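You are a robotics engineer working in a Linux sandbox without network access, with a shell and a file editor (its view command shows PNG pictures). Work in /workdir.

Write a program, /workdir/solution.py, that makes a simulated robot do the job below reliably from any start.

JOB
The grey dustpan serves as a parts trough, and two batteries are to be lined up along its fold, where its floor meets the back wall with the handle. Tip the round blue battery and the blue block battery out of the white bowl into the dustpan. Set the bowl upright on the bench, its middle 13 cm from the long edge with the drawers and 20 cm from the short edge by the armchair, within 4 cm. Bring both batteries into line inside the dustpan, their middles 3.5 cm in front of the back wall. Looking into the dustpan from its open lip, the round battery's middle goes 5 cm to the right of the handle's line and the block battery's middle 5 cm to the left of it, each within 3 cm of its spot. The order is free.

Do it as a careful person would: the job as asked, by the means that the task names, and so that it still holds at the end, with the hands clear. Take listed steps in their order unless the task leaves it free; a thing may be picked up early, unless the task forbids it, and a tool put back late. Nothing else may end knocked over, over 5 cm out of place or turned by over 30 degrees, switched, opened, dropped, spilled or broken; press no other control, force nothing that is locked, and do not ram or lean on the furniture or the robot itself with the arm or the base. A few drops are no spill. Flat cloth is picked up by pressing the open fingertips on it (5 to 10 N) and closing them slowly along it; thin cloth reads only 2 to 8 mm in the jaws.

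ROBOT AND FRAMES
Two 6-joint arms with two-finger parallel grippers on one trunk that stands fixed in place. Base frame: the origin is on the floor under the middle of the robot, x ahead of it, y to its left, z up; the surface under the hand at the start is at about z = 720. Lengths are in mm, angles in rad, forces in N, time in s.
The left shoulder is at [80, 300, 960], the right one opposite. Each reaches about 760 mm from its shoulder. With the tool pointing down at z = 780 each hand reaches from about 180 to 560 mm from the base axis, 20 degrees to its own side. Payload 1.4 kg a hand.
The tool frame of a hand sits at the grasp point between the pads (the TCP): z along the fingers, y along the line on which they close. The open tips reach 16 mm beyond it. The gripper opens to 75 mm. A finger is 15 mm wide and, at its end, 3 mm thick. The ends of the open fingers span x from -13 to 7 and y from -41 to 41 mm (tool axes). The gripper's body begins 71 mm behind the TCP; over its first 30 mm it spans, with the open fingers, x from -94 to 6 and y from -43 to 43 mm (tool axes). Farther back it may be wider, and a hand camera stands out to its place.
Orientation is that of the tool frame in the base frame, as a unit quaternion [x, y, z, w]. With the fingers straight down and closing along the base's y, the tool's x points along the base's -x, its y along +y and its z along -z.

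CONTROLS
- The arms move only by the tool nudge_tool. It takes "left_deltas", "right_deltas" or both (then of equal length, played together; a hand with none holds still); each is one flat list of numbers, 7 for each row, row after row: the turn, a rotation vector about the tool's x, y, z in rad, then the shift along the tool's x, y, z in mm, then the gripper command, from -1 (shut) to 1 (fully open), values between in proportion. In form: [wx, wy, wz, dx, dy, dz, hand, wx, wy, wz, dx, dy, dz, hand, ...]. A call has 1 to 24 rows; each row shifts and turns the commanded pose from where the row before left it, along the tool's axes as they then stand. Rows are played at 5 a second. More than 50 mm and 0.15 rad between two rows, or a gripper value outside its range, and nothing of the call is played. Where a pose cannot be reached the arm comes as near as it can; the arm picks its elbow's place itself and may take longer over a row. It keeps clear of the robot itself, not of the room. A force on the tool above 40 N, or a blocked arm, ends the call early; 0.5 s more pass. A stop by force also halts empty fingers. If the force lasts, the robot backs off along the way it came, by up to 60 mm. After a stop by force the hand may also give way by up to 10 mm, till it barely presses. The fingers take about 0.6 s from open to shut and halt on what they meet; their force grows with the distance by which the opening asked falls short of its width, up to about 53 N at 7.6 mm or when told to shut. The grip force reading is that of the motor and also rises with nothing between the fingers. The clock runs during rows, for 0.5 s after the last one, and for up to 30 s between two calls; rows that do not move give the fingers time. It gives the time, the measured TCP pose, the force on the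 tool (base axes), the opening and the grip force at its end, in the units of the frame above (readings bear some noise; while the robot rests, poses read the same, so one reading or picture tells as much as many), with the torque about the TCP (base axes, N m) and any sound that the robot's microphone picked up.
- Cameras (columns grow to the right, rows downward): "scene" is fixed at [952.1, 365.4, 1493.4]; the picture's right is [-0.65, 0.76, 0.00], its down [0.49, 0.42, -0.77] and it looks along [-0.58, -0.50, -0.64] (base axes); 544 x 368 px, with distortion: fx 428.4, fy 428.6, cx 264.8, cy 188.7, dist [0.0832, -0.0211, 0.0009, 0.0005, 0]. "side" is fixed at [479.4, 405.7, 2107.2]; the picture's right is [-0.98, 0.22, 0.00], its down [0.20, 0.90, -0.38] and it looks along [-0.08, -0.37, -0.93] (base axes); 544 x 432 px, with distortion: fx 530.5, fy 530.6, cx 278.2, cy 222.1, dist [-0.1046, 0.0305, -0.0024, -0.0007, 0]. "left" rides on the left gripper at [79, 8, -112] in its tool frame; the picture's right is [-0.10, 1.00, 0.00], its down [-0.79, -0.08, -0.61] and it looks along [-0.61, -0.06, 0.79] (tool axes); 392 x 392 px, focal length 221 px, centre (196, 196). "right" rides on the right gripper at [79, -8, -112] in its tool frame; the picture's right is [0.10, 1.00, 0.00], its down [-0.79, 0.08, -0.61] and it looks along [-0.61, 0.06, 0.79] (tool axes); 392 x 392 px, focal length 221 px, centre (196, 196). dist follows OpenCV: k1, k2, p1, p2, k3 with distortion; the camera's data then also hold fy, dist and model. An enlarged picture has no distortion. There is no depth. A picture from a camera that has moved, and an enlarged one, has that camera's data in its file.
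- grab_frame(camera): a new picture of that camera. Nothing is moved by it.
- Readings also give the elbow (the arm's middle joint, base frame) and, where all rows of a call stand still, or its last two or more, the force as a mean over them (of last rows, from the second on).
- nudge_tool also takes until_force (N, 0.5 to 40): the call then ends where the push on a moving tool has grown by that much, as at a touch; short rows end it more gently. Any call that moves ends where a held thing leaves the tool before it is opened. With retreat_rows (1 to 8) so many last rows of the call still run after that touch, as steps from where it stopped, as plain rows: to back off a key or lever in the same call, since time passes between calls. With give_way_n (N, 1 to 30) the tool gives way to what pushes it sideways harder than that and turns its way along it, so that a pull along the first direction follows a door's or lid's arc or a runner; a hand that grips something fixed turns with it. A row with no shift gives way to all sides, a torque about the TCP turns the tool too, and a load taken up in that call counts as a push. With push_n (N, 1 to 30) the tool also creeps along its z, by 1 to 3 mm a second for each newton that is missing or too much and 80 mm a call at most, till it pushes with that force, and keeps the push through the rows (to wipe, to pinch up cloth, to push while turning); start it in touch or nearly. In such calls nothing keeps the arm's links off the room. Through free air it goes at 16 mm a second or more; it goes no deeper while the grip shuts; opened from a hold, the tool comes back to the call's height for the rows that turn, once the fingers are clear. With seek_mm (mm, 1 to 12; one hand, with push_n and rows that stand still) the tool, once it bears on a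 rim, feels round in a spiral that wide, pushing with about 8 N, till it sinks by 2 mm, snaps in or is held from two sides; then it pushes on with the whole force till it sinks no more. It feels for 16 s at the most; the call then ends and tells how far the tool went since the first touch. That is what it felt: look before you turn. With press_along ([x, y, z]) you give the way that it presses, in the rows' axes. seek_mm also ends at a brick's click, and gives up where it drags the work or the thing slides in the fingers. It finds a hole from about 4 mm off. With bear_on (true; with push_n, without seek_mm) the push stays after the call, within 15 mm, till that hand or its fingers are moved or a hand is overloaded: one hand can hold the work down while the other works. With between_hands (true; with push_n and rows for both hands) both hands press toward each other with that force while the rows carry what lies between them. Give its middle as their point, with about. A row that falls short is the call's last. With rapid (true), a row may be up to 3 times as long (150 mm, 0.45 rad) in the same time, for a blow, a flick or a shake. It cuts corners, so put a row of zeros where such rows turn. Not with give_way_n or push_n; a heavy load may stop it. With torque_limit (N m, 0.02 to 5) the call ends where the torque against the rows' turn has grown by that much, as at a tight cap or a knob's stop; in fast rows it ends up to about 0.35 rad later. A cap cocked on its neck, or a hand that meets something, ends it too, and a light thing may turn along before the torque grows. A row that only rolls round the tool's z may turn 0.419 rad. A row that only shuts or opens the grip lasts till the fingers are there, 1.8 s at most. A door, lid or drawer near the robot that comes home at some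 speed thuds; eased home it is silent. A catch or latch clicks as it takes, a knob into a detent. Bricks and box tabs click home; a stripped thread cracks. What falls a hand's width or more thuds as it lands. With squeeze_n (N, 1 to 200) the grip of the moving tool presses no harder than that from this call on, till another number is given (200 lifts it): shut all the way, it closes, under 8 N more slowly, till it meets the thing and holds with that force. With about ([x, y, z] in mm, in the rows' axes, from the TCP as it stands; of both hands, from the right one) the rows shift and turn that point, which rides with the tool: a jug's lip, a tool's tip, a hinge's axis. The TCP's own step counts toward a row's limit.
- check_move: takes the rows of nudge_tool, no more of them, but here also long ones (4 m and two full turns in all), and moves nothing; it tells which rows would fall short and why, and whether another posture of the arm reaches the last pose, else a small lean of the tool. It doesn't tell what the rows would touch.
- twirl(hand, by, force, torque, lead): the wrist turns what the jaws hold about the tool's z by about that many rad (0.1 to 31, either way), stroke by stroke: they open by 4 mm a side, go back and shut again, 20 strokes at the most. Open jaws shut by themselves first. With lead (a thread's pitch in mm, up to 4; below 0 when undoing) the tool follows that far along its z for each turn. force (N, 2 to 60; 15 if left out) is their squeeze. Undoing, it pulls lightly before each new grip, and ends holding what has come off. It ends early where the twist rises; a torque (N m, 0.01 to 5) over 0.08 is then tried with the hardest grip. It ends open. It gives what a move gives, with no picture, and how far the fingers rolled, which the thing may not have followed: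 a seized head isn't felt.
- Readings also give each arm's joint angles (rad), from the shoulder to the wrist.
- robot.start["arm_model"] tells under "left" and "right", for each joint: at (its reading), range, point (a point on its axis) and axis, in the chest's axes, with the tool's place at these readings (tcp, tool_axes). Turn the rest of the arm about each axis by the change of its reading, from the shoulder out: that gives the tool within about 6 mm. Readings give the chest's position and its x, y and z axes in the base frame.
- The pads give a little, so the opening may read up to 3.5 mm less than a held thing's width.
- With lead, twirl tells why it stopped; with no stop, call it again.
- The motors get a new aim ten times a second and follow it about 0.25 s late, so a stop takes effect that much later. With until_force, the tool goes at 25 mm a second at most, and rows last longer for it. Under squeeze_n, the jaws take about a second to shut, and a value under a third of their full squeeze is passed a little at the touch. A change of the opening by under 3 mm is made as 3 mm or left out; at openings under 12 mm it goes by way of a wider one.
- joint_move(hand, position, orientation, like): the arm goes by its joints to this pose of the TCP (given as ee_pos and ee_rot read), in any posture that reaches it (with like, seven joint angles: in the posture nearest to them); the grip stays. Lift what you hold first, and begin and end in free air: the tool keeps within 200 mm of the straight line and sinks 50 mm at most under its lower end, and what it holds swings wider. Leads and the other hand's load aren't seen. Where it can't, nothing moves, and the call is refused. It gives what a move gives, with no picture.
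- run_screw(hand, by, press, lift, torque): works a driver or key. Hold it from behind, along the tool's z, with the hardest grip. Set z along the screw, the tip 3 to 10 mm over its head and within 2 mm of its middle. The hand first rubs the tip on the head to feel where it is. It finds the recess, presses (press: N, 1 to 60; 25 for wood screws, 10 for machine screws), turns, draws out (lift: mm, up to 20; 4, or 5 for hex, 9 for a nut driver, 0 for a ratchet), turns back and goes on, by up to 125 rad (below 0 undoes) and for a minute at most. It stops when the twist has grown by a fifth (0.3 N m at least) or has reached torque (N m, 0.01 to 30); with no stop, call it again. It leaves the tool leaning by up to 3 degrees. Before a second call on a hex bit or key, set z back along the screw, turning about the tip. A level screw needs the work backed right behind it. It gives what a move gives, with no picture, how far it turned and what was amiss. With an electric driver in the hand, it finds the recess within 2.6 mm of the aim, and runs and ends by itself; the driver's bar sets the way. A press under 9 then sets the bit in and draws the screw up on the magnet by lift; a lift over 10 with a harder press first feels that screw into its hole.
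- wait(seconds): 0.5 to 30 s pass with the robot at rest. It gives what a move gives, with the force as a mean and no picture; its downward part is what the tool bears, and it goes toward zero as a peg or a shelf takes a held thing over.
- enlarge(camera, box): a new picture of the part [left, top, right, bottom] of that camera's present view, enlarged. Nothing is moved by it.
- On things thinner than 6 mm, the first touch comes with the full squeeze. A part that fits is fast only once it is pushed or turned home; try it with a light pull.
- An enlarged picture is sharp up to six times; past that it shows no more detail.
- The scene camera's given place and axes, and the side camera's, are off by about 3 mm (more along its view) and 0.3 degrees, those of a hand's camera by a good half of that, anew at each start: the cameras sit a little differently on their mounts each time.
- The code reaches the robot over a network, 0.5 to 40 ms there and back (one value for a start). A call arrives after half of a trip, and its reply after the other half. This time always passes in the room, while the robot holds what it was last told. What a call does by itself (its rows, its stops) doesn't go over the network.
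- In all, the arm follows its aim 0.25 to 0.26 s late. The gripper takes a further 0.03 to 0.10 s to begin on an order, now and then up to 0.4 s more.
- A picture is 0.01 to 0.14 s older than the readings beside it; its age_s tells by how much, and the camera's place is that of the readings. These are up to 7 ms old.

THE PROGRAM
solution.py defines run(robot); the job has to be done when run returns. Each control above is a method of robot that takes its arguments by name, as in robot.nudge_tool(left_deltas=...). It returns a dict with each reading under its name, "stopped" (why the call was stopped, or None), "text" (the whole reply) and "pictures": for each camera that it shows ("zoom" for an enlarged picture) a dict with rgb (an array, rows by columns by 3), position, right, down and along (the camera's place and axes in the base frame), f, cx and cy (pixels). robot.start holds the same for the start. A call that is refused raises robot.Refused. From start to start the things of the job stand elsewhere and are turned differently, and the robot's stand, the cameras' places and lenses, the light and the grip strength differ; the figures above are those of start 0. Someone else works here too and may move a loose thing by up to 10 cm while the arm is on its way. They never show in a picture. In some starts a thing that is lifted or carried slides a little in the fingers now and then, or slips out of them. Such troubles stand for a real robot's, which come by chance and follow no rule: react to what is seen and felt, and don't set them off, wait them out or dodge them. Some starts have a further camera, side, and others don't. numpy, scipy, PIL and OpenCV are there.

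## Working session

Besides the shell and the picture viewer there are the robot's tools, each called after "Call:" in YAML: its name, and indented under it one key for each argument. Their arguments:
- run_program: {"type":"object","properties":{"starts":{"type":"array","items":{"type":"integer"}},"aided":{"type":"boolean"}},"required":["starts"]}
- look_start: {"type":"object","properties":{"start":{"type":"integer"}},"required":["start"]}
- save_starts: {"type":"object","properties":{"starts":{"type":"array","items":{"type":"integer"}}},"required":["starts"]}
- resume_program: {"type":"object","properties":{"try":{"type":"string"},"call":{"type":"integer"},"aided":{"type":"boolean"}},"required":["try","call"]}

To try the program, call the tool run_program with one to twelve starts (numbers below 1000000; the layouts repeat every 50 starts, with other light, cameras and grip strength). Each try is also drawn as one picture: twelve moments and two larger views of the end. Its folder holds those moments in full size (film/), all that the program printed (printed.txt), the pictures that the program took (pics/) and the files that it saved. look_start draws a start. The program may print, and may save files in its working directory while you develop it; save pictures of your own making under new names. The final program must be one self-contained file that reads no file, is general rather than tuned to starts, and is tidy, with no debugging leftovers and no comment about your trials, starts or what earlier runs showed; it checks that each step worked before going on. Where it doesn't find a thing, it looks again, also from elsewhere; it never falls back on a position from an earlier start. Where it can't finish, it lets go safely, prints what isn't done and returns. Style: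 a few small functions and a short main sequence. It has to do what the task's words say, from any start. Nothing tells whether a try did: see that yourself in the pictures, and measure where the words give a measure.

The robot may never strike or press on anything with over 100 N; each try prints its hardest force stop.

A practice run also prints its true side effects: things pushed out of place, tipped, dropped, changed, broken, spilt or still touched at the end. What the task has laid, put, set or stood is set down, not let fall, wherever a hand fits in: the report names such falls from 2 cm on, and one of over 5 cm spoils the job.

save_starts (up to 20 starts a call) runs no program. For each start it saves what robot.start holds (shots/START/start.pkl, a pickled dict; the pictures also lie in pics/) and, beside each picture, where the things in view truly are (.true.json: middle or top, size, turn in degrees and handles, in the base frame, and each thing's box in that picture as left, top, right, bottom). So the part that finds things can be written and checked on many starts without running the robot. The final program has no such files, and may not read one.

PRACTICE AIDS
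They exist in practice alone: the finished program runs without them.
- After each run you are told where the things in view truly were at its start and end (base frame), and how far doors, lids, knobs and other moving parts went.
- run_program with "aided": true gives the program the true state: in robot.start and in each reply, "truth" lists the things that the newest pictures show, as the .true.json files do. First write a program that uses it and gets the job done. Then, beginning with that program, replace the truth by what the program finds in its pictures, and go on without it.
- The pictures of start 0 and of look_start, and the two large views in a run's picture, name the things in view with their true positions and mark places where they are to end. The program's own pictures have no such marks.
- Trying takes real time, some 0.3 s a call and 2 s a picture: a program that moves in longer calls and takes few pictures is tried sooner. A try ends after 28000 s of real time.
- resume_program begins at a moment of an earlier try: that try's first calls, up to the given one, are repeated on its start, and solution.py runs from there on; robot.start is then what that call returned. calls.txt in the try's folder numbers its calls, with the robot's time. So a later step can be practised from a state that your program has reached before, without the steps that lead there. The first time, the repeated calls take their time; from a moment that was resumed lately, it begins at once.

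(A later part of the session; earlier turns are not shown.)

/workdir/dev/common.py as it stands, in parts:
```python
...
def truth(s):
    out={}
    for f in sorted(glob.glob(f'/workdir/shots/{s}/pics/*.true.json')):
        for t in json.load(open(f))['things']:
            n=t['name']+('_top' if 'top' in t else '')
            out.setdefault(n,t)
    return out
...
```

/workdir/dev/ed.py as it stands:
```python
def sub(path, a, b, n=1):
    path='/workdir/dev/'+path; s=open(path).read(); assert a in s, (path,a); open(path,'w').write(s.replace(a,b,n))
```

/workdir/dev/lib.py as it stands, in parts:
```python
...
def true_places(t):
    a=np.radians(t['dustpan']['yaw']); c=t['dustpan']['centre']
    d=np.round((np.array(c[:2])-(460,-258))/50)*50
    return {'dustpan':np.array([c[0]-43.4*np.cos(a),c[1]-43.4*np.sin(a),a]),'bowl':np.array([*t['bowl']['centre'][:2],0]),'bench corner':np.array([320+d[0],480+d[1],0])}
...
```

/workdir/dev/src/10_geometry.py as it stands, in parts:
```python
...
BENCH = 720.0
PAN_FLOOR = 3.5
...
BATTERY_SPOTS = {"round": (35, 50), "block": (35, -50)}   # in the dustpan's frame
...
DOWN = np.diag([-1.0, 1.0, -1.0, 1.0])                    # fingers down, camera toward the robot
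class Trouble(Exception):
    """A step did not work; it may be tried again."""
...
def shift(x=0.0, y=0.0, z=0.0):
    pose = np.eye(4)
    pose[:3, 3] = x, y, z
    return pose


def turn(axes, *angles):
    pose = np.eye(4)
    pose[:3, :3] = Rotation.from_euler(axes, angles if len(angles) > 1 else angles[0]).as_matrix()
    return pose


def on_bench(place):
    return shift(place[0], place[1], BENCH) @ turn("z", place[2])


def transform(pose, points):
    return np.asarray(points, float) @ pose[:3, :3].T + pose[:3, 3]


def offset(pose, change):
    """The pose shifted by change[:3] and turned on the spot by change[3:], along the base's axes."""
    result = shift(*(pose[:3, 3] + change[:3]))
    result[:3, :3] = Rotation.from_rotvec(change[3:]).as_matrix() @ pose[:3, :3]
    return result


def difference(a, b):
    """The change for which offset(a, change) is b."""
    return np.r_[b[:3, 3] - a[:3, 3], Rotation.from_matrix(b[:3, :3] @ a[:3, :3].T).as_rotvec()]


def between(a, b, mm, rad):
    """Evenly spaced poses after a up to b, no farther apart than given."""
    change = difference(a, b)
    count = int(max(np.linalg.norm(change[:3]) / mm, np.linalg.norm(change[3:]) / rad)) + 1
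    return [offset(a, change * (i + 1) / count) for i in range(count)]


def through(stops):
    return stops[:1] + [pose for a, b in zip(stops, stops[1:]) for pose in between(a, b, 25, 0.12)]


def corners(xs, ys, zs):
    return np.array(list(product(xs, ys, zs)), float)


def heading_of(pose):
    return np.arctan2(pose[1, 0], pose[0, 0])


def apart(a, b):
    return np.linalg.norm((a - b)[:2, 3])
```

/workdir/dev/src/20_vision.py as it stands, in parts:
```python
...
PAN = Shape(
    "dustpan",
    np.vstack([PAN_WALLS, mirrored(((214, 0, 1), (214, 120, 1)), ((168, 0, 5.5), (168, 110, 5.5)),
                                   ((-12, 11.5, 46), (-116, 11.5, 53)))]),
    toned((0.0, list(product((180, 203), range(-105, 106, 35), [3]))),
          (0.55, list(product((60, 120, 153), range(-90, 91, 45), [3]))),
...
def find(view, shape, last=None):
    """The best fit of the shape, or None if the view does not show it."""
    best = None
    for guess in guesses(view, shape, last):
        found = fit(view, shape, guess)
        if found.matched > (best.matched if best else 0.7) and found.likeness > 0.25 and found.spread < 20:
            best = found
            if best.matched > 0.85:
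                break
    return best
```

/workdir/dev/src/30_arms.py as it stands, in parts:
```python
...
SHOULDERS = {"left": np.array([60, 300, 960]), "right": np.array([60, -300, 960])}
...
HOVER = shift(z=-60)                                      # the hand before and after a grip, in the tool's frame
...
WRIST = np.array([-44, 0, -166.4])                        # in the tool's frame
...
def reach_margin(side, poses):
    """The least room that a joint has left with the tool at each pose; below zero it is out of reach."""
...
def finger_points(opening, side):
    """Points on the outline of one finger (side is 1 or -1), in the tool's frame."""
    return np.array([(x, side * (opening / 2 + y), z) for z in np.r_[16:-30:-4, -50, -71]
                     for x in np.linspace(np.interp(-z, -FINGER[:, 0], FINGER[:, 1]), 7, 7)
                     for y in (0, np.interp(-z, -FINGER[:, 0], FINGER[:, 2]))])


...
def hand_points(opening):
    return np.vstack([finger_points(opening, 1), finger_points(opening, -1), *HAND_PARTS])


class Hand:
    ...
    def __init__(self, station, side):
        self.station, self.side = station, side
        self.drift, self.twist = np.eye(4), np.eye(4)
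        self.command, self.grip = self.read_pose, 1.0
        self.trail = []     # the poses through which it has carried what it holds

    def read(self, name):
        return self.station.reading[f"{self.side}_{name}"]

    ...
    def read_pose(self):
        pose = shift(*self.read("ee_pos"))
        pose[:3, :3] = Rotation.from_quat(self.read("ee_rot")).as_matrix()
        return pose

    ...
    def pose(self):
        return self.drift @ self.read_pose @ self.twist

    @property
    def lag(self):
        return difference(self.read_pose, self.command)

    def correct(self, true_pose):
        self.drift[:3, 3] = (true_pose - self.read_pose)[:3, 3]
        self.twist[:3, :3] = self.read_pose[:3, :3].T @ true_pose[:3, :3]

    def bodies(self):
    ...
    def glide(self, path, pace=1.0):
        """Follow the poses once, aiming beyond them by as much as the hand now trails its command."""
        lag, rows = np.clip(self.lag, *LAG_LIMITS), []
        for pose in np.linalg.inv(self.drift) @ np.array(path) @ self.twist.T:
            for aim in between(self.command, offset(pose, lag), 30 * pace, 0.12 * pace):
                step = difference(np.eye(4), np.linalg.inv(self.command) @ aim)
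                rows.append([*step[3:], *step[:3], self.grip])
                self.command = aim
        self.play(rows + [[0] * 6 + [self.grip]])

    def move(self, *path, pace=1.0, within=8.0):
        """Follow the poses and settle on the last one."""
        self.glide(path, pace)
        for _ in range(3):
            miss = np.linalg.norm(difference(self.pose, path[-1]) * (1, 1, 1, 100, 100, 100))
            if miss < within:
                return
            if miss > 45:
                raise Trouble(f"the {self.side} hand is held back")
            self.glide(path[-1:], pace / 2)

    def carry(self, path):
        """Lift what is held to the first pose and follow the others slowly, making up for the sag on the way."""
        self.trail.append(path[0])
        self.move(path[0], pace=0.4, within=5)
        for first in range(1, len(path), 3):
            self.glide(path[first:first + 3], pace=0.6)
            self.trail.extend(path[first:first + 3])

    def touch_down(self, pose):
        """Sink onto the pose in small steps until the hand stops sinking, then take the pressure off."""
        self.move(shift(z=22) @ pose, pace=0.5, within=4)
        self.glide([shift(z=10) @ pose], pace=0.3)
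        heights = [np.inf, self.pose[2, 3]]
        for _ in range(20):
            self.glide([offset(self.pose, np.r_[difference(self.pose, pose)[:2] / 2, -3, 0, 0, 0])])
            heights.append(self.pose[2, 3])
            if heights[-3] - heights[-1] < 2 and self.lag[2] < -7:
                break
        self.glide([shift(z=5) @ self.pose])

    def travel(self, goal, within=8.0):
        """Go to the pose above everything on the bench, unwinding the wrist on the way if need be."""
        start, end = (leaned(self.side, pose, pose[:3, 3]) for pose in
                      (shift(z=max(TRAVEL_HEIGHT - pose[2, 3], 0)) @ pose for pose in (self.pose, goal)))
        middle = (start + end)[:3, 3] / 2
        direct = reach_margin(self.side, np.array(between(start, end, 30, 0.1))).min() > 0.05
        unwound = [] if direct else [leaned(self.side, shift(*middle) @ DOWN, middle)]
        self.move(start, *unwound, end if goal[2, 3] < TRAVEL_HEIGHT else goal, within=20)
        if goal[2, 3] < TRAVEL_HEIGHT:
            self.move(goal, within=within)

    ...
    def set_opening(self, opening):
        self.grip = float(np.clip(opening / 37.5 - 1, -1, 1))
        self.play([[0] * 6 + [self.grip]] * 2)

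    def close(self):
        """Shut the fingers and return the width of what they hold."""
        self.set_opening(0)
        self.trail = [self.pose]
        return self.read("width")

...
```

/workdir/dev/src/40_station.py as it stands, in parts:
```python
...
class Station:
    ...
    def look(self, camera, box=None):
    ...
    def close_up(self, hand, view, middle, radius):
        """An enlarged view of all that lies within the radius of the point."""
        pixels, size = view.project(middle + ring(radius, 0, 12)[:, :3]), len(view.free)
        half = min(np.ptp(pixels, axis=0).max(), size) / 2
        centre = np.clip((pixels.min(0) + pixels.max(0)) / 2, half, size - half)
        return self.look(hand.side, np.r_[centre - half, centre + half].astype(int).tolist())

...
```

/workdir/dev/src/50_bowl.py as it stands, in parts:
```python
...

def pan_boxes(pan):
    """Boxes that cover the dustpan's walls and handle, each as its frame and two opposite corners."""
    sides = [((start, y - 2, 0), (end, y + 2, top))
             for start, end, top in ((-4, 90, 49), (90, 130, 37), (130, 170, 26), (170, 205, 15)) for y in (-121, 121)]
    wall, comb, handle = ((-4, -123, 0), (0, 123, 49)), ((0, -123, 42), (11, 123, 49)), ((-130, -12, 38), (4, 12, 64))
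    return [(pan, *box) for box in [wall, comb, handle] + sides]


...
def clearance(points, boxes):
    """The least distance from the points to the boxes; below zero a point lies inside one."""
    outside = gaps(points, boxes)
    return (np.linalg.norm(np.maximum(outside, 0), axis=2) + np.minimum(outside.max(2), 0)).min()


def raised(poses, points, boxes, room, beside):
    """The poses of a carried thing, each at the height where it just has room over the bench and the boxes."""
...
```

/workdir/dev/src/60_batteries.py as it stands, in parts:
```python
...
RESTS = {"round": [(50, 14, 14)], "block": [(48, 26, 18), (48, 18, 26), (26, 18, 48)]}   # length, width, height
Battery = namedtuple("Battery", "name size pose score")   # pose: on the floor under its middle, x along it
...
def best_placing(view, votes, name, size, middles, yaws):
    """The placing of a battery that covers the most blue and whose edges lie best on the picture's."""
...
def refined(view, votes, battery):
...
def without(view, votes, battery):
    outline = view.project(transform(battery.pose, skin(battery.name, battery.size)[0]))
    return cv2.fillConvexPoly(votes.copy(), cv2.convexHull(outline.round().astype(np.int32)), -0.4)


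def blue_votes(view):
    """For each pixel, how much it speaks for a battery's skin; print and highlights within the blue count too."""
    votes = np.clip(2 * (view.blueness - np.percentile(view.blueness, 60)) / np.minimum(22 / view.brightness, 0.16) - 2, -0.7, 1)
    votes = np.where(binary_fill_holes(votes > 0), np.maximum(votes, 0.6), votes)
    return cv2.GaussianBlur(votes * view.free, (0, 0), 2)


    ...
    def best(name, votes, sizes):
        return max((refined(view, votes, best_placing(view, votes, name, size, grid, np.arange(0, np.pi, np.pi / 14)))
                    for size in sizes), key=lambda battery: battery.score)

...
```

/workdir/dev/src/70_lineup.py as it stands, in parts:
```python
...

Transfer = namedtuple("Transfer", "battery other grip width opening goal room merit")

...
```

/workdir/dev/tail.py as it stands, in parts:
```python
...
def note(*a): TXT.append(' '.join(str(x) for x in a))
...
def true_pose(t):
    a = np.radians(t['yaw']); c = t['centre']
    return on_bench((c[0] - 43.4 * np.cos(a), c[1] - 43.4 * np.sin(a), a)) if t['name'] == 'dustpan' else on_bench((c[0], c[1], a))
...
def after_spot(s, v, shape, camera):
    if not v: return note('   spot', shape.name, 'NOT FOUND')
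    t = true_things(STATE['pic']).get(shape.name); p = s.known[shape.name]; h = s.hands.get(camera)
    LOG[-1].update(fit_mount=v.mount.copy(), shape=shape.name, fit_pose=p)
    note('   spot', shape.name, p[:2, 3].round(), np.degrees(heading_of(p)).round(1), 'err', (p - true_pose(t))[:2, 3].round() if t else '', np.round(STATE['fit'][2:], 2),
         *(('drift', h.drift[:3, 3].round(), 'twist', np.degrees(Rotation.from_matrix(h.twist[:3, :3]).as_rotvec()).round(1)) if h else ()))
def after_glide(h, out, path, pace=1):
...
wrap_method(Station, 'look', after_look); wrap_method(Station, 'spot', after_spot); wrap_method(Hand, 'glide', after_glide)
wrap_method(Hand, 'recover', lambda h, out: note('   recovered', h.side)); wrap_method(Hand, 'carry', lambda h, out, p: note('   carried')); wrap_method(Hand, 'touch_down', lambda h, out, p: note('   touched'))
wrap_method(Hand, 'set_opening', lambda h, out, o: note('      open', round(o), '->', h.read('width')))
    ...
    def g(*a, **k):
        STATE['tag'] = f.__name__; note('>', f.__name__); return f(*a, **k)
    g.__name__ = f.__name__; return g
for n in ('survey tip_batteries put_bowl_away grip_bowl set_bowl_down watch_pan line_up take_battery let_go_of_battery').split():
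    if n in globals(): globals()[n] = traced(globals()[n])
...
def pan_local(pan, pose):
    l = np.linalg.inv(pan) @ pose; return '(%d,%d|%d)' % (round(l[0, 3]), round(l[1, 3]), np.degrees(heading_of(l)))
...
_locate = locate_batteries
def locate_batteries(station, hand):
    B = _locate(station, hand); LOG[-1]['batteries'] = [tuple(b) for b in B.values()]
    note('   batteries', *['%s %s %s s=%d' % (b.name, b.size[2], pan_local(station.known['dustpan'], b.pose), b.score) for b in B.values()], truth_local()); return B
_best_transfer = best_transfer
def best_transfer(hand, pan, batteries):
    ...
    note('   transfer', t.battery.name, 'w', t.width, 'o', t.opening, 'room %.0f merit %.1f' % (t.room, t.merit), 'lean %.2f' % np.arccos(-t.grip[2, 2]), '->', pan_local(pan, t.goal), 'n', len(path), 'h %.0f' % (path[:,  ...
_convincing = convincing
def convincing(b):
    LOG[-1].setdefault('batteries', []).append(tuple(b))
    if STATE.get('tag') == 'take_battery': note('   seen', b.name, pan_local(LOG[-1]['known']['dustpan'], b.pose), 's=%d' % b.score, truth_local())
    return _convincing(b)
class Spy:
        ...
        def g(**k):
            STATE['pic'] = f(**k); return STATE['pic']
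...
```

```bash
cd /workdir/dev && python3 - <<'EOF'
from ed import sub
sub('src/30_arms.py','''        self.drift, self.twist = np.eye(4), np.eye(4)
''','''        self.error = np.zeros(6)    # of the reading, along the arm's axes
''')
sub('src/30_arms.py','''        return self.drift @ self.read_pose @ self.twist
''','''        return offset(self.read_pose, self.arm_axes(self.read_pose) @ self.error)
''')
sub('src/30_arms.py','''    def correct(self, true_pose):
        self.drift[:3, 3] = (true_pose - self.read_pose)[:3, 3]
        self.twist[:3, :3] = self.read_pose[:3, :3].T @ true_pose[:3, :3]
''','''    def arm_axes(self, pose):
        """The axes, for shifts and for turns, that swing round the shoulder with the arm."""
        x, y, _ = transform(pose, WRIST) - SHOULDERS[self.side]
        return np.kron(np.eye(2), turn("z", np.arctan2(y, x))[:3, :3])

    def correct(self, true_pose):
        self.error = self.arm_axes(self.read_pose).T @ difference(self.read_pose, true_pose)
''')
sub('src/30_arms.py','''        for pose in np.linalg.inv(self.drift) @ np.array(path) @ self.twist.T:
            for aim in between(self.command, offset(pose, lag), 30 * pace, 0.12 * pace):
''','''        for pose in path:
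            for aim in between(self.command, offset(pose, lag - self.arm_axes(pose) @ self.error), 30 * pace, 0.12 * pace):
''')
sub('src/30_arms.py','if miss > 45:','if miss > 45 or self.lag[2] < -20:')
s=open('src/30_arms.py').read(); a=s.index('    def touch_down'); b=s.index('    def travel')
open('src/30_arms.py','w').write(s[:a]+'''    def touch_down(self, pose, up=np.array([0, 0, 1])):
        """Sink onto the pose in small steps until the hand stops sinking, then take the pressure off."""
        self.move(shift(*22 * up) @ pose, pace=0.5, within=4)
        self.glide([shift(*10 * up) @ pose], pace=0.3)
        heights = [np.inf, self.pose[2, 3]]
        for _ in range(20):
            miss = difference(self.pose, pose)[:3]
            self.glide([shift(*(miss - miss @ up * up) / 2 - 3 * up) @ self.pose])
            heights.append(self.pose[2, 3])
            if heights[-3] - heights[-1] < 2 and self.lag[2] < -7:
                break
        self.glide([shift(*5 * up) @ self.pose])

'''+s[b:])
sub('src/30_arms.py','np.r_[16:-30:-4, -50, -71]','np.r_[16:-50:-4, -60, -71]')
sub('src/20_vision.py','''        if found.matched > (best.matched if best else 0.7) and found.likeness > 0.25 and found.spread < 20:
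''','''        alike = found.likeness > (0.1 if found.matched > 0.85 else 0.25)
        if found.matched > (best.matched if best else 0.7) and alike and found.spread < 20:
''')
sub('src/50_bowl.py','''def pan_boxes(pan):
    """Boxes that cover the dustpan's walls and handle, each as its frame and two opposite corners."""
    sides = [((start, y - 2, 0), (end, y + 2, top))
             for start, end, top in ((-4, 90, 49), (90, 130, 37), (130, 170, 26), (170, 205, 15)) for y in (-121, 121)]
    wall, comb, handle = ((-4, -123, 0), (0, 123, 49)), ((0, -123, 42), (11, 123, 49)), ((-130, -12, 38), (4, 12, 64))
''','''def pan_boxes(pan, thickness=4):
    """Boxes that cover the dustpan's walls and handle, each as its frame and two opposite corners."""
    sides = [((start, y, -20), (end, y + thickness, top)) for y in (-119 - thickness, 119)
             for start, end, top in ((-thickness, 90, 49), (90, 130, 37), (130, 170, 26), (170, 205, 15))]
    wall, comb, handle = ((-thickness, -123, -20), (0, 123, 49)), ((0, -123, 42), (11, 123, 49)), ((-130, -12, 38), (4, 12, 64))
''')
s=open('src/70_lineup.py').read(); a=s.index('Transfer = named')
open('src/70_lineup.py','w').write(s[:a]+'''Grip = namedtuple("Grip", "pose width opening merit")     # pose: of the tool, in the battery's frame
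Move = namedtuple("Move", "battery other grip goal merit")


def battery_box(battery):
    half = np.array(battery.size) / 2
    return battery.pose, half * (-1, -1, 0), half * (1, 1, 2)


def battery_outline(battery):
    return corners(*np.linspace(*battery_box(battery)[1:], 4).T)


def battery_spot(pan, name):
    return pan @ shift(*BATTERY_SPOTS[name], PAN_FLOOR) @ turn("z", np.pi / 2)


def in_line(pan, battery):
    spot = battery_spot(pan, battery.name)
    return apart(spot, battery.pose) < 12 and abs(spot[:3, 0] @ battery.pose[:3, 0]) > 0.9


def hand_room(hand, pan, pose, openings, others=()):
    """The room that the hand has at the pose, up to 7 mm. The tips may graze a wall or nudge a battery."""
    strain = min(reach_margin(hand.side, np.array([pose, pose @ HOVER])).min() - 0.2, 0)
    if strain < -0.15:
        return -np.inf
    points = transform(pose, np.vstack([hand_points(opening) for opening in openings]))
    tips, walls = points[:, 2] < BENCH + 25, pan_boxes(pan, thickness=30)
    rooms = [7, clearance(points[~tips], walls), clearance(points, walls + [battery_box(other) for other in others]) + 3]
    return min(rooms) + 10 * strain


def grips(hand, pan, battery, others=()):
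    """The ways in which the fingers fit round the battery where it lies."""
    for quarter, lean, slide, play in product(range(4), (0, 0.3, 0.55, -0.3), (0, -0.3, 0.3), (20, 11)):
        length, width = np.roll(battery.size[:2], quarter).tolist()
        pose = turn("z", quarter * np.pi / 2) @ shift(slide * (length - 6), 0, 7) @ turn("y", lean) @ shift(z=10) @ DOWN
        room = hand_room(hand, pan, battery.pose @ pose, (width + play, width), others)
        if room > 1.5:
            yield Grip(pose, width, width + play, room + 0.15 * play - 3 * abs(lean) - 4 * abs(slide))


def goals(pan, battery):
    """Places to put the battery, with their merits: its spot, or the open floor, where it can be gripped anew."""
    spot, local = battery_spot(pan, battery.name), np.linalg.inv(pan) @ battery.pose
    ready = in_line(pan, battery) or local[0, 3] > 75 and abs(local[1, 0]) > 0.9
    if not in_line(pan, battery):
        yield from ((spot @ turn("z", yaw), 5) for yaw in (0, np.pi))
    for (x, y), quarter in product(((90, 50), (90, -50), (125, 0)), range(4)):
        goal = pan @ shift(x, y, PAN_FLOOR) @ turn("z", quarter * np.pi / 2)
        if apart(goal, battery.pose) > 15 or not ready:
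            yield goal, quarter % 2 - apart(goal, spot) / 50 - 20 * ready


def lifts(hand, pan, battery, other):
    """The moves in which the battery is gripped and carried."""
    free = [(goal, merit) for goal, merit in goals(pan, battery)
            if clearance(transform(goal, battery_outline(battery)), [battery_box(other)]) > 8]
    for grip, (goal, merit) in product(grips(hand, pan, battery, [other]), free):
        room = hand_room(hand, pan, goal @ grip.pose, (grip.width + 13,), [other])
        if room > 4:
            yield Move(battery, other, grip, goal, grip.merit + merit + room / 2)


def drags(hand, pan, battery, other):
    """The moves in which the battery is drawn into the open under the shut fingertips, for want of a grip."""
    cornered = not any(grips(hand, pan, battery))
    for way in (pan[:3, 0], pan[:3, 1] * np.sign(pan[:3, 1] @ (pan - battery.pose)[:3, 3])):
        goal = shift(*50 * way) @ battery.pose
        merit = 25 * cornered - 20 + 5 * abs(way @ goal[:3, 0]) + 6 * any(grips(hand, pan, battery._replace(pose=goal)))
        for side, lean, slide in product((1, -1), (0, 0.2, 0.4), (0, -12, 12)):
            pose = shift(slide, 0, battery.size[2] - 7) @ turn("z", side * np.pi / 2) @ turn("y", lean) @ shift(z=23) @ DOWN
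            room = min(hand_room(hand, pan, end @ pose, (0,), [other]) for end in (battery.pose, goal))
            if room > 1.5 and not in_line(pan, battery):
                yield Move(battery, other, Grip(pose, 0, 0, room), goal, merit + room - 3 * lean - abs(slide) / 12)


def battery_path(hand, pan, move):
    """The lowest clear way for the hand: out from the walls, across and in again. None if there is none."""
    battery, grip, paths = move.battery, move.grip, []
    points = np.vstack([battery_outline(battery), transform(grip.pose, hand_points(grip.width))])
    walls, other = pan_boxes(pan, thickness=30), [battery_box(move.other)]
    to_walls, to_other = (min(clearance(transform(battery.pose, points), boxes) - 2, 6) for boxes in (walls, other))
    start = shift(*-10 * (battery.pose @ grip.pose)[:3, 2]) @ battery.pose
    for depth, aside in product((0, 70, 105, 140), (0, -35, 35)):
        outs = [shift(*pan[:3, :2] @ (max(depth - (np.linalg.inv(pan) @ end)[0, 3], 0), y)) @ end
                for end, y in ((start, aside), (move.goal, 0))]
        poses = raised(through([start, *outs, move.goal]), points, other, room=10, beside=max(to_other, 0.1))
        swept = np.vstack([transform(pose, points) for pose in poses])
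        if reach_margin(hand.side, poses @ grip.pose).min() > 0.05 and clearance(swept, walls) > to_walls:
            paths.append(poses @ grip.pose)
    return min(paths, key=lambda path: path[:, 2, 3].max() + len(path), default=None)


def best_move(hand, pan, batteries):
    moves = [move for pair in permutations(batteries.values()) for kind in (lifts, drags) for move in kind(hand, pan, *pair)]
    for move in sorted(moves, key=lambda move: -move.merit):
        path = battery_path(hand, pan, move) if move.grip.width else []
        if path is not None:
            return move, path
    raise Trouble("the fingers cannot get at a battery")


def reach_battery(station, hand, move):
    """Bring the fingers down to the battery after a second look. Returns how the dustpan's pose was corrected."""
    battery, pan = move.battery, station.known["dustpan"]
    hand.set_opening(move.grip.opening)
    hand.travel(battery.pose @ move.grip.pose @ HOVER, within=5)
    view = station.spot(PAN, hand.side) or station.look(hand.side)
    change = station.known["dustpan"] @ np.linalg.inv(pan)
    expected, other = (each._replace(pose=change @ each.pose) for each in (battery, move.other))
    seen = find_again(station.close_up(hand, view, expected.pose[:3, 3], 55), expected, other)
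    if not convincing(seen) or apart(seen.pose, battery.pose) > 30:
        raise Trouble(f"the {battery.name} battery is no longer where it was")
    pose = seen.pose @ move.grip.pose
    hand.move(pose @ HOVER, within=4)
    hand.touch_down(pose, up=-pose[:3, 2])
    return change


def line_up(station):
    hand = station.hands["right"]
    batteries, pan = locate_batteries(station, hand), station.known["dustpan"]
    if all(in_line(pan, battery) for battery in batteries.values()):
        return True
    move, path = best_move(hand, pan, batteries)
    change = reach_battery(station, hand, move)
    if not move.grip.width:
        hand.glide([shift(*(move.goal - move.battery.pose)[:3, 3] - (0, 0, 5)) @ hand.pose], pace=0.2)
    elif hand.close() > 8:
        hand.carry(change @ path)
        hand.touch_down(change @ move.goal @ move.grip.pose)
        hand.set_opening(hand.read("width") + 13)
    else:
        raise Trouble(f"the fingers missed the {move.battery.name} battery")
    hand.move(hand.pose @ HOVER, pace=0.5, within=20)
    return False
''')
sub('src/70_lineup.py','''def locate_batteries''','''def find_again(view, battery, other):
    """The battery as a closer view shows it, near where it was and the same way round."""
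    votes, steps = without(view, blue_votes(view), other), np.arange(-15, 16, 3)
    middles, yaws = battery.pose[:3, 3] + corners(steps, steps, [0]), heading_of(battery.pose) + np.arange(-0.2, 0.21, 0.1)
    seen = refined(view, votes, best_placing(view, votes, battery.name, battery.size, middles, yaws))
    return seen._replace(pose=seen.pose @ turn("z", np.pi * (seen.pose[:3, 0] @ battery.pose[:3, 0] < 0)))


def locate_batteries''')
sub('tail.py',"('drift', h.drift[:3, 3].round(), 'twist', np.degrees(Rotation.from_matrix(h.twist[:3, :3]).as_rotvec()).round(1))","('err', h.error[:3].round(), np.degrees(h.error[3:]).round(1))")
s=open('tail.py').read(); a=s.index('_best_transfer ='); b=s.index('_convincing =')
s=s[:a]+'''_best_move = best_move
def best_move(hand, pan, batteries):
    t, path = _best_move(hand, pan, batteries); g = t.grip
    note('   transfer', t.battery.name, 'w', g.width, 'o', g.opening, 'merit %.1f %.1f' % (g.merit, t.merit), 'lean %.2f' % np.arccos(-g.pose[2, 2]), '->', pan_local(pan, t.goal), 'n', len(path), 'h %.0f' % (path[:, 2, 3].max() - 740) if g.width else 'DRAG'); return t, path
'''+s[b:]
s=s.replace('take_battery let_go_of_battery','reach_battery').replace("'take_battery'","'reach_battery'").replace("lambda h, out, p: note('   touched')","lambda h, out, p, **k: note('   touched', (h.pose - p)[:3, 3].round())")
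open('tail.py','w').write(s)
EOF
cat > t11.py <<'EOF'
# offline: planner on random battery placings
from lib import *
import time,types
rng=np.random.default_rng(int(sys.argv[1])); hand=types.SimpleNamespace(side='right'); N=int(sys.argv[2]); t0=time.time(); n=0
for k in range(N):
    s=rng.integers(40); pan=on_bench(true_places(truth(s))['dustpan']); mode=k%3
    while True:
        B={}
        for name in RESTS:
            size=RESTS[name][rng.integers(2) if name=='block' else 0]; wide=name=='round' and mode==0
            B[name]=Battery(name,size,pan@shift(rng.uniform(7,110 if mode!=1 else 50),rng.uniform(-112,112) if wide else rng.normal(0,30),PAN_FLOOR)@turn('z',rng.uniform(0,np.pi)),1)
        a,b=B.values(); cl=lambda x,bx:clearance(transform(x.pose,battery_outline(x)),bx)
        w=[cl(x,pan_boxes(pan,30)) for x in(a,b)]; m=min(cl(a,[battery_box(b)]),cl(b,[battery_box(a)]))
        if min(w)>0 and m>0 and [w[0]<2,min(w)<2 and m<4,m<3][mode]: break
    o=['%d,%d|%d'%(*(np.linalg.inv(pan)@x.pose)[:2,3],np.degrees(heading_of(np.linalg.inv(pan)@x.pose))) for x in B.values()]; odd=False
    for step in range(8):
        if all(in_line(pan,x) for x in B.values()): break
        try: t,path=best_move(hand,pan,B)
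        except Trouble as e: o.append('NONE'); odd=True; break
        n+=1; B[t.battery.name]=t.battery._replace(pose=t.goal); g=np.linalg.inv(pan)@t.goal; odd|=not t.grip.width or step>3
        o.append('%s w%d l%.1f>%d,%d %s'%(t.battery.name[0],t.grip.width,np.arccos(-t.grip.pose[2,2]),round(g[0,3]),round(g[1,3]),'h%.0f'%(path[:,2,3].max()-740) if t.grip.width else 'DRAG'))
    if odd: print(s,mode,' | '.join(o),flush=True)
print(n/N,(time.time()-t0)/n)
EOF
python3 t11.py 0 45 > o1.txt & python3 t11.py 1 45 > o2.txt; wait; cat o1.txt o2.txt | cut -c1-230
```

```text
34 0 14,-56|103 | 109,8|27 | b w18 l0.0>90,-50 h10 | b w0 l0.0>90,0 DRAG | b w0 l0.0>90,50 DRAG | r w50 l0.5>125,0 h10 | r w50 l0.0>35,50 h36 | b w48 l0.0>35,-50 h10
15 1 25,-14|36 | 47,15|0 | r w0 l0.0>75,-14 DRAG | r w50 l0.0>90,50 h10 | b w18 l0.0>90,-50 h10 | r w50 l0.0>35,50 h10 | b w48 l0.0>35,-50 h10
20 0 44,-93|118 | 80,18|73 | r w0 l0.4>45,-43 DRAG | r w50 l0.3>35,50 h13 | b w48 l0.0>35,-50 h10
34 1 22,-16|49 | 46,24|105 | r w0 l0.4>72,-16 DRAG | b w48 l0.0>35,-50 h24 | r w14 l0.0>90,50 h10 | r w50 l0.0>35,50 h10
20 0 95,-99|150 | 107,7|106 | b w48 l0.0>35,-50 h10 | b w48 l0.0>125,0 h10 | b w48 l0.0>35,-50 h10 | b w48 l0.0>125,0 h10 | b w48 l0.0>35,-50 h10 | b w48 l0.0>125,0 h10 | b w48 l0.0>35,-50 h10 | b w48 l0.0>125,0 h10
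4 0 38,-101|157 | 102,13|80 | b w48 l0.0>35,-50 h10 | b w48 l0.0>90,-50 h10 | b w48 l0.0>35,-50 h10 | b w48 l0.0>90,-50 h10 | b w48 l0.0>35,-50 h10 | b w48 l0.0>90,-50 h10 | b w48 l0.0>35,-50 h10 | b w48 l0.0>90,-50 h10
3 1 17,-26|114 | 22,24|54 | b w0 l0.0>72,24 DRAG | r w0 l0.4>68,-27 DRAG | r w14 l0.0>125,0 h10 | b w48 l0.0>35,-50 h10 | r w50 l0.0>35,50 h10
15 1 17,-21|66 | 34,24|109 | r w0 l0.2>67,-21 DRAG | r w14 l0.0>90,50 h10 | b w48 l0.3>35,-50 h11 | r w50 l0.0>35,50 h10
26 0 18,8|117 | 66,10|52 | r w0 l0.4>18,-42 DRAG | r w0 l0.4>68,-42 DRAG | r w14 l0.3>125,0 h36 | b w48 l0.0>35,-50 h10 | r w50 l0.0>35,50 h10
26 1 19,47|58 | 17,-3|102 | r w0 l0.2>70,47 DRAG | r w50 l0.0>90,50 h10 | r w0 l0.0>90,0 DRAG | r w0 l0.0>90,-50 DRAG | b w48 l0.5>90,50 h10 | r w50 l0.0>35,50 h36 | b w48 l0.0>35,-50 h10
39 0 71,-97|140 | 81,-18|177 | b w48 l0.0>35,-50 h10 | b w48 l0.0>90,-50 h10 | b w48 l0.0>35,-50 h24 | b w48 l0.0>90,-50 h10 | b w48 l0.0>35,-50 h24 | b w48 l0.0>90,-50 h10 | b w48 l0.0>35,-50 h24 | b w48 l0.0>90,-50 h10
32 2 34,37|131 | 57,-12|141 | r w0 l0.0>85,38 DRAG | b w48 l0.3>35,-50 h11 | r w50 l0.0>35,50 h10
10 1 34,22|162 | 27,-10|135 | r w14 l0.3>90,50 h11 | r w50 l0.0>35,50 h10 | r w50 l0.0>90,50 h10 | r w50 l0.0>35,50 h10 | r w50 l0.0>90,50 h10 | r w50 l0.0>35,50 h10 | r w50 l0.0>90,50 h10 | r w50 l0.0>35,50 h10
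32 1 26,10|9 | 26,37|168 | b w0 l0.0>77,38 DRAG | b w48 l0.0>35,-50 h10 | r w14 l0.0>90,50 h10 | r w50 l0.0>35,50 h10
29 0 10,-27|95 | 63,-25|148 | b w18 l0.0>90,-50 h10 | b w0 l0.0>90,0 DRAG | b w0 l0.0>90,-50 DRAG | b w0 l0.0>90,0 DRAG | b w0 l0.0>90,-50 DRAG | b w0 l0.0>90,0 DRAG | b w0 l0.0>90,-50 DRAG | b w0 l0.0>90,0 DRAG
2 1 38,41|137 | 27,18|152 | b w0 l0.0>77,19 DRAG | b w18 l0.0>90,-50 h24 | b w48 l0.0>35,-50 h10 | r w14 l0.3>90,50 h11 | r w50 l0.0>35,50 h10
24 0 92,-91|71 | 61,-19|17 | b w48 l0.0>35,-50 h10 | r w0 l0.0>93,-41 DRAG | r w50 l0.0>35,50 h10
20 1 22,12|49 | 39,-18|2 | r w0 l0.0>73,13 DRAG | r w14 l0.3>90,50 h11 | r w50 l0.0>35,50 h10 | b w18 l0.3>90,-50 h11 | b w48 l0.3>35,-50 h11
3.977777777777778 1.5148320251336977
33 1 26,23|145 | 28,-10|1 | r w0 l0.0>76,23 DRAG | r w50 l0.0>35,50 h12 | b w26 l0.0>90,-50 h10 | b w48 l0.0>35,-50 h10
37 1 43,58|7 | 22,25|127 | b w0 l0.0>73,26 DRAG | b w18 l0.0>90,-50 h10 | b w48 l0.0>35,-50 h10 | r w14 l0.0>90,50 h10 | r w50 l0.0>35,50 h10
35 0 24,15|140 | 55,-30|168 | b w26 l0.3>90,-50 h11 | b w48 l0.0>35,-50 h10 | b w48 l0.0>90,-50 h10 | b w48 l0.0>35,-50 h10 | b w48 l0.0>90,-50 h10 | b w48 l0.0>35,-50 h10 | b w48 l0.0>90,-50 h10 | b w48 l0.0>35,-50 h10
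38 2 29,-35|55 | 21,-10|61 | b w0 l0.2>22,40 DRAG | r w0 l0.0>80,-35 DRAG | r w14 l0.0>90,50 h10 | r w0 l0.0>90,0 DRAG | b w48 l0.5>125,0 h24 | r w50 l0.0>35,50 h10 | b w48 l0.0>35,-50 h10
39 1 18,-22|108 | 26,29|52 | b w0 l0.2>76,30 DRAG | b w48 l0.0>90,-50 h10 | r w50 l0.5>90,50 h16 | r w50 l0.0>35,50 h10 | b w48 l0.0>35,-50 h10
15 1 19,0|121 | 23,44|91 | r w0 l0.4>70,0 DRAG | b w48 l0.3>35,-50 h11 | r w50 l0.3>35,50 h11
38 1 21,-8|125 | 36,18|99 | b w48 l0.0>90,-50 h10 | r w0 l0.4>72,-9 DRAG | r w14 l0.3>90,50 h36 | r w50 l0.0>35,50 h10 | b w48 l0.0>35,-50 h10
32 0 20,-55|58 | 66,-57|6 | b w26 l0.0>90,-50 h10 | b w0 l0.0>90,0 DRAG | b w0 l0.0>90,-50 DRAG | b w0 l0.0>90,0 DRAG | b w0 l0.0>90,-50 DRAG | b w0 l0.0>90,0 DRAG | b w0 l0.0>90,-50 DRAG | b w0 l0.0>90,0 DRAG
12 1 21,-22|128 | 28,5|145 | b w0 l0.0>78,6 DRAG | b w48 l0.3>90,-50 h11 | r w0 l0.4>22,27 DRAG | r w0 l0.4>72,27 DRAG | b w48 l0.0>35,-50 h10 | r w50 l0.0>35,50 h10
0 0 26,89|13 | 104,9|74 | r w0 l0.0>77,89 DRAG | r w50 l0.0>35,50 h10 | b w48 l0.0>35,-50 h10
10 1 27,39|175 | 23,3|70 | r w0 l0.0>77,40 DRAG | b w48 l0.3>35,-50 h11 | r w50 l0.0>35,50 h10
3 0 22,-21|129 | 65,-6|154 | r w0 l0.4>23,29 DRAG | b w26 l0.0>90,-50 h10 | b w48 l0.0>35,-50 h10 | r w14 l0.3>90,50 h11 | r w50 l0.0>35,50 h10
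31 1 20,-5|54 | 48,38|48 | r w0 l0.2>71,-6 DRAG | r w50 l0.0>90,50 h10 | b w48 l0.0>35,-50 h10 | r w50 l0.0>35,50 h10
20 0 12,-12|80 | 104,14|115 | r w0 l0.2>13,37 DRAG | b w48 l0.0>35,-50 h10 | b w48 l0.0>125,0 h10 | b w48 l0.0>35,-50 h10 | b w48 l0.0>125,0 h10 | b w48 l0.0>35,-50 h10 | b w48 l0.0>125,0 h10 | b w48 l0.0>35,-50 h10
5 1 11,-47|78 | 28,-13|175 | b w0 l0.0>79,-14 DRAG | b w48 l0.0>90,-50 h10 | b w0 l0.0>90,0 DRAG | b w0 l0.0>90,-50 DRAG | b w0 l0.0>90,0 DRAG | b w0 l0.0>90,-50 DRAG | b w0 l0.0>90,0 DRAG | b w0 l0.0>90,-50 DRAG
14 1 27,5|13 | 47,-9|17 | b w0 l0.0>98,-10 DRAG | b w48 l0.0>35,-50 h10 | r w14 l0.3>90,50 h11 | r w50 l0.0>35,50 h10
6 0 19,-67|62 | 31,-26|35 | r w0 l0.0>70,-68 DRAG | r w14 l0.3>90,50 h11 | r w50 l0.0>35,50 h10 | b w0 l0.0>81,-26 DRAG | b w48 l0.0>35,-50 h10
8 1 10,65|81 | 41,36|177 | r w0 l0.4>11,15 DRAG | b w26 l0.3>90,-50 h24 | b w48 l0.0>35,-50 h10 | b w48 l0.0>90,-50 h10 | b w48 l0.0>35,-50 h10 | b w48 l0.0>90,-50 h10 | b w48 l0.0>35,-50 h10 | b w48 l0.0>90,-50 h10
35 1 24,-48|67 | 25,-4|140 | b w0 l0.0>75,-5 DRAG | r w0 l0.0>74,-49 DRAG | b w48 l0.3>35,-50 h25 | r w50 l0.3>35,50 h11
3.8666666666666667 1.5158707232310855
```

```bash
cd /workdir/dev; ls; wc -l src/*.py; cat src/00*.py src/10_geometry.py
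```

```text
a.png
b.png
build.sh
common.py
ed.py
edge.py
errs.pkl
geo.py
kin.py
lib.py
m_hand0.png
m_scene0.png
m_scene1.png
m_side0.png
mk.sh
o1.txt
o2.txt
only_lineup.py
probe_head.py
probe_lib.py
rep.py
show.py
src
t1.py
t10.py
t11.py
t12.py
t13.py
t14.py
t15.py
t16.py
t2.py
t3.py
t4.py
t5.py
t6.pkl
t6.py
t7.py
t8.py
t9.py
tail.py
v1.py
v2.py
v3.py
   83 src/10_geometry.py
  217 src/20_vision.py
  174 src/30_arms.py
   77 src/40_station.py
  157 src/50_bowl.py
   94 src/60_batteries.py
  165 src/70_lineup.py
   70 src/90_main.py
 1037 total
"""Tip two batteries from a bowl into a dustpan, put the bowl away and line the batteries up.

Lengths are in mm and angles in rad. Poses are 4 x 4 matrices in the base frame; a "place" is
(x, y, yaw) on the bench. The dustpan's frame lies on the bench, at the foot of the back wall on
the handle's line: x runs to the open lip, y to the right of someone who looks in from the lip.
"""
from collections import namedtuple
from functools import lru_cache
from itertools import permutations, product

import cv2
import numpy as np
from scipy.ndimage import binary_fill_holes
from scipy.spatial.transform import Rotation

BENCH = 720.0
PAN_FLOOR = 3.5
BOWL_SPOT = (130, -200)                                   # from the bench's corner
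BATTERY_SPOTS = {"round": (35, 50), "block": (35, -50)}   # in the dustpan's frame
BOWL_PROFILE = np.array([(35, 0), (38, 3), (64, 15), (74, 28), (86, 61)])   # radius, height
ON_BENCH_DOUBT = (30, 30, 0.1, 0.001, 0.001, 0.1)         # shifts and turns that a fit may make
DOWN = np.diag([-1.0, 1.0, -1.0, 1.0])                    # fingers down, camera toward the robot


class Trouble(Exception):
    """A step did not work; it may be tried again."""


# ---------------------------------------------------------------- geometry

def shift(x=0.0, y=0.0, z=0.0):
    pose = np.eye(4)
    pose[:3, 3] = x, y, z
    return pose


def turn(axes, *angles):
    pose = np.eye(4)
    pose[:3, :3] = Rotation.from_euler(axes, angles if len(angles) > 1 else angles[0]).as_matrix()
    return pose


def on_bench(place):
    return shift(place[0], place[1], BENCH) @ turn("z", place[2])


def transform(pose, points):
    return np.asarray(points, float) @ pose[:3, :3].T + pose[:3, 3]


def offset(pose, change):
    """The pose shifted by change[:3] and turned on the spot by change[3:], along the base's axes."""
    result = shift(*(pose[:3, 3] + change[:3]))
    result[:3, :3] = Rotation.from_rotvec(change[3:]).as_matrix() @ pose[:3, :3]
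    return result


def difference(a, b):
    """The change for which offset(a, change) is b."""
    return np.r_[b[:3, 3] - a[:3, 3], Rotation.from_matrix(b[:3, :3] @ a[:3, :3].T).as_rotvec()]


def between(a, b, mm, rad):
    """Evenly spaced poses after a up to b, no farther apart than given."""
    change = difference(a, b)
    count = int(max(np.linalg.norm(change[:3]) / mm, np.linalg.norm(change[3:]) / rad)) + 1
    return [offset(a, change * (i + 1) / count) for i in range(count)]


def through(stops):
    return stops[:1] + [pose for a, b in zip(stops, stops[1:]) for pose in between(a, b, 25, 0.12)]


def corners(xs, ys, zs):
    return np.array(list(product(xs, ys, zs)), float)


def heading_of(pose):
    return np.arctan2(pose[1, 0], pose[0, 0])


def apart(a, b):
    return np.linalg.norm((a - b)[:2, 3])cat: 'src/00*.py': No such file or directory
```

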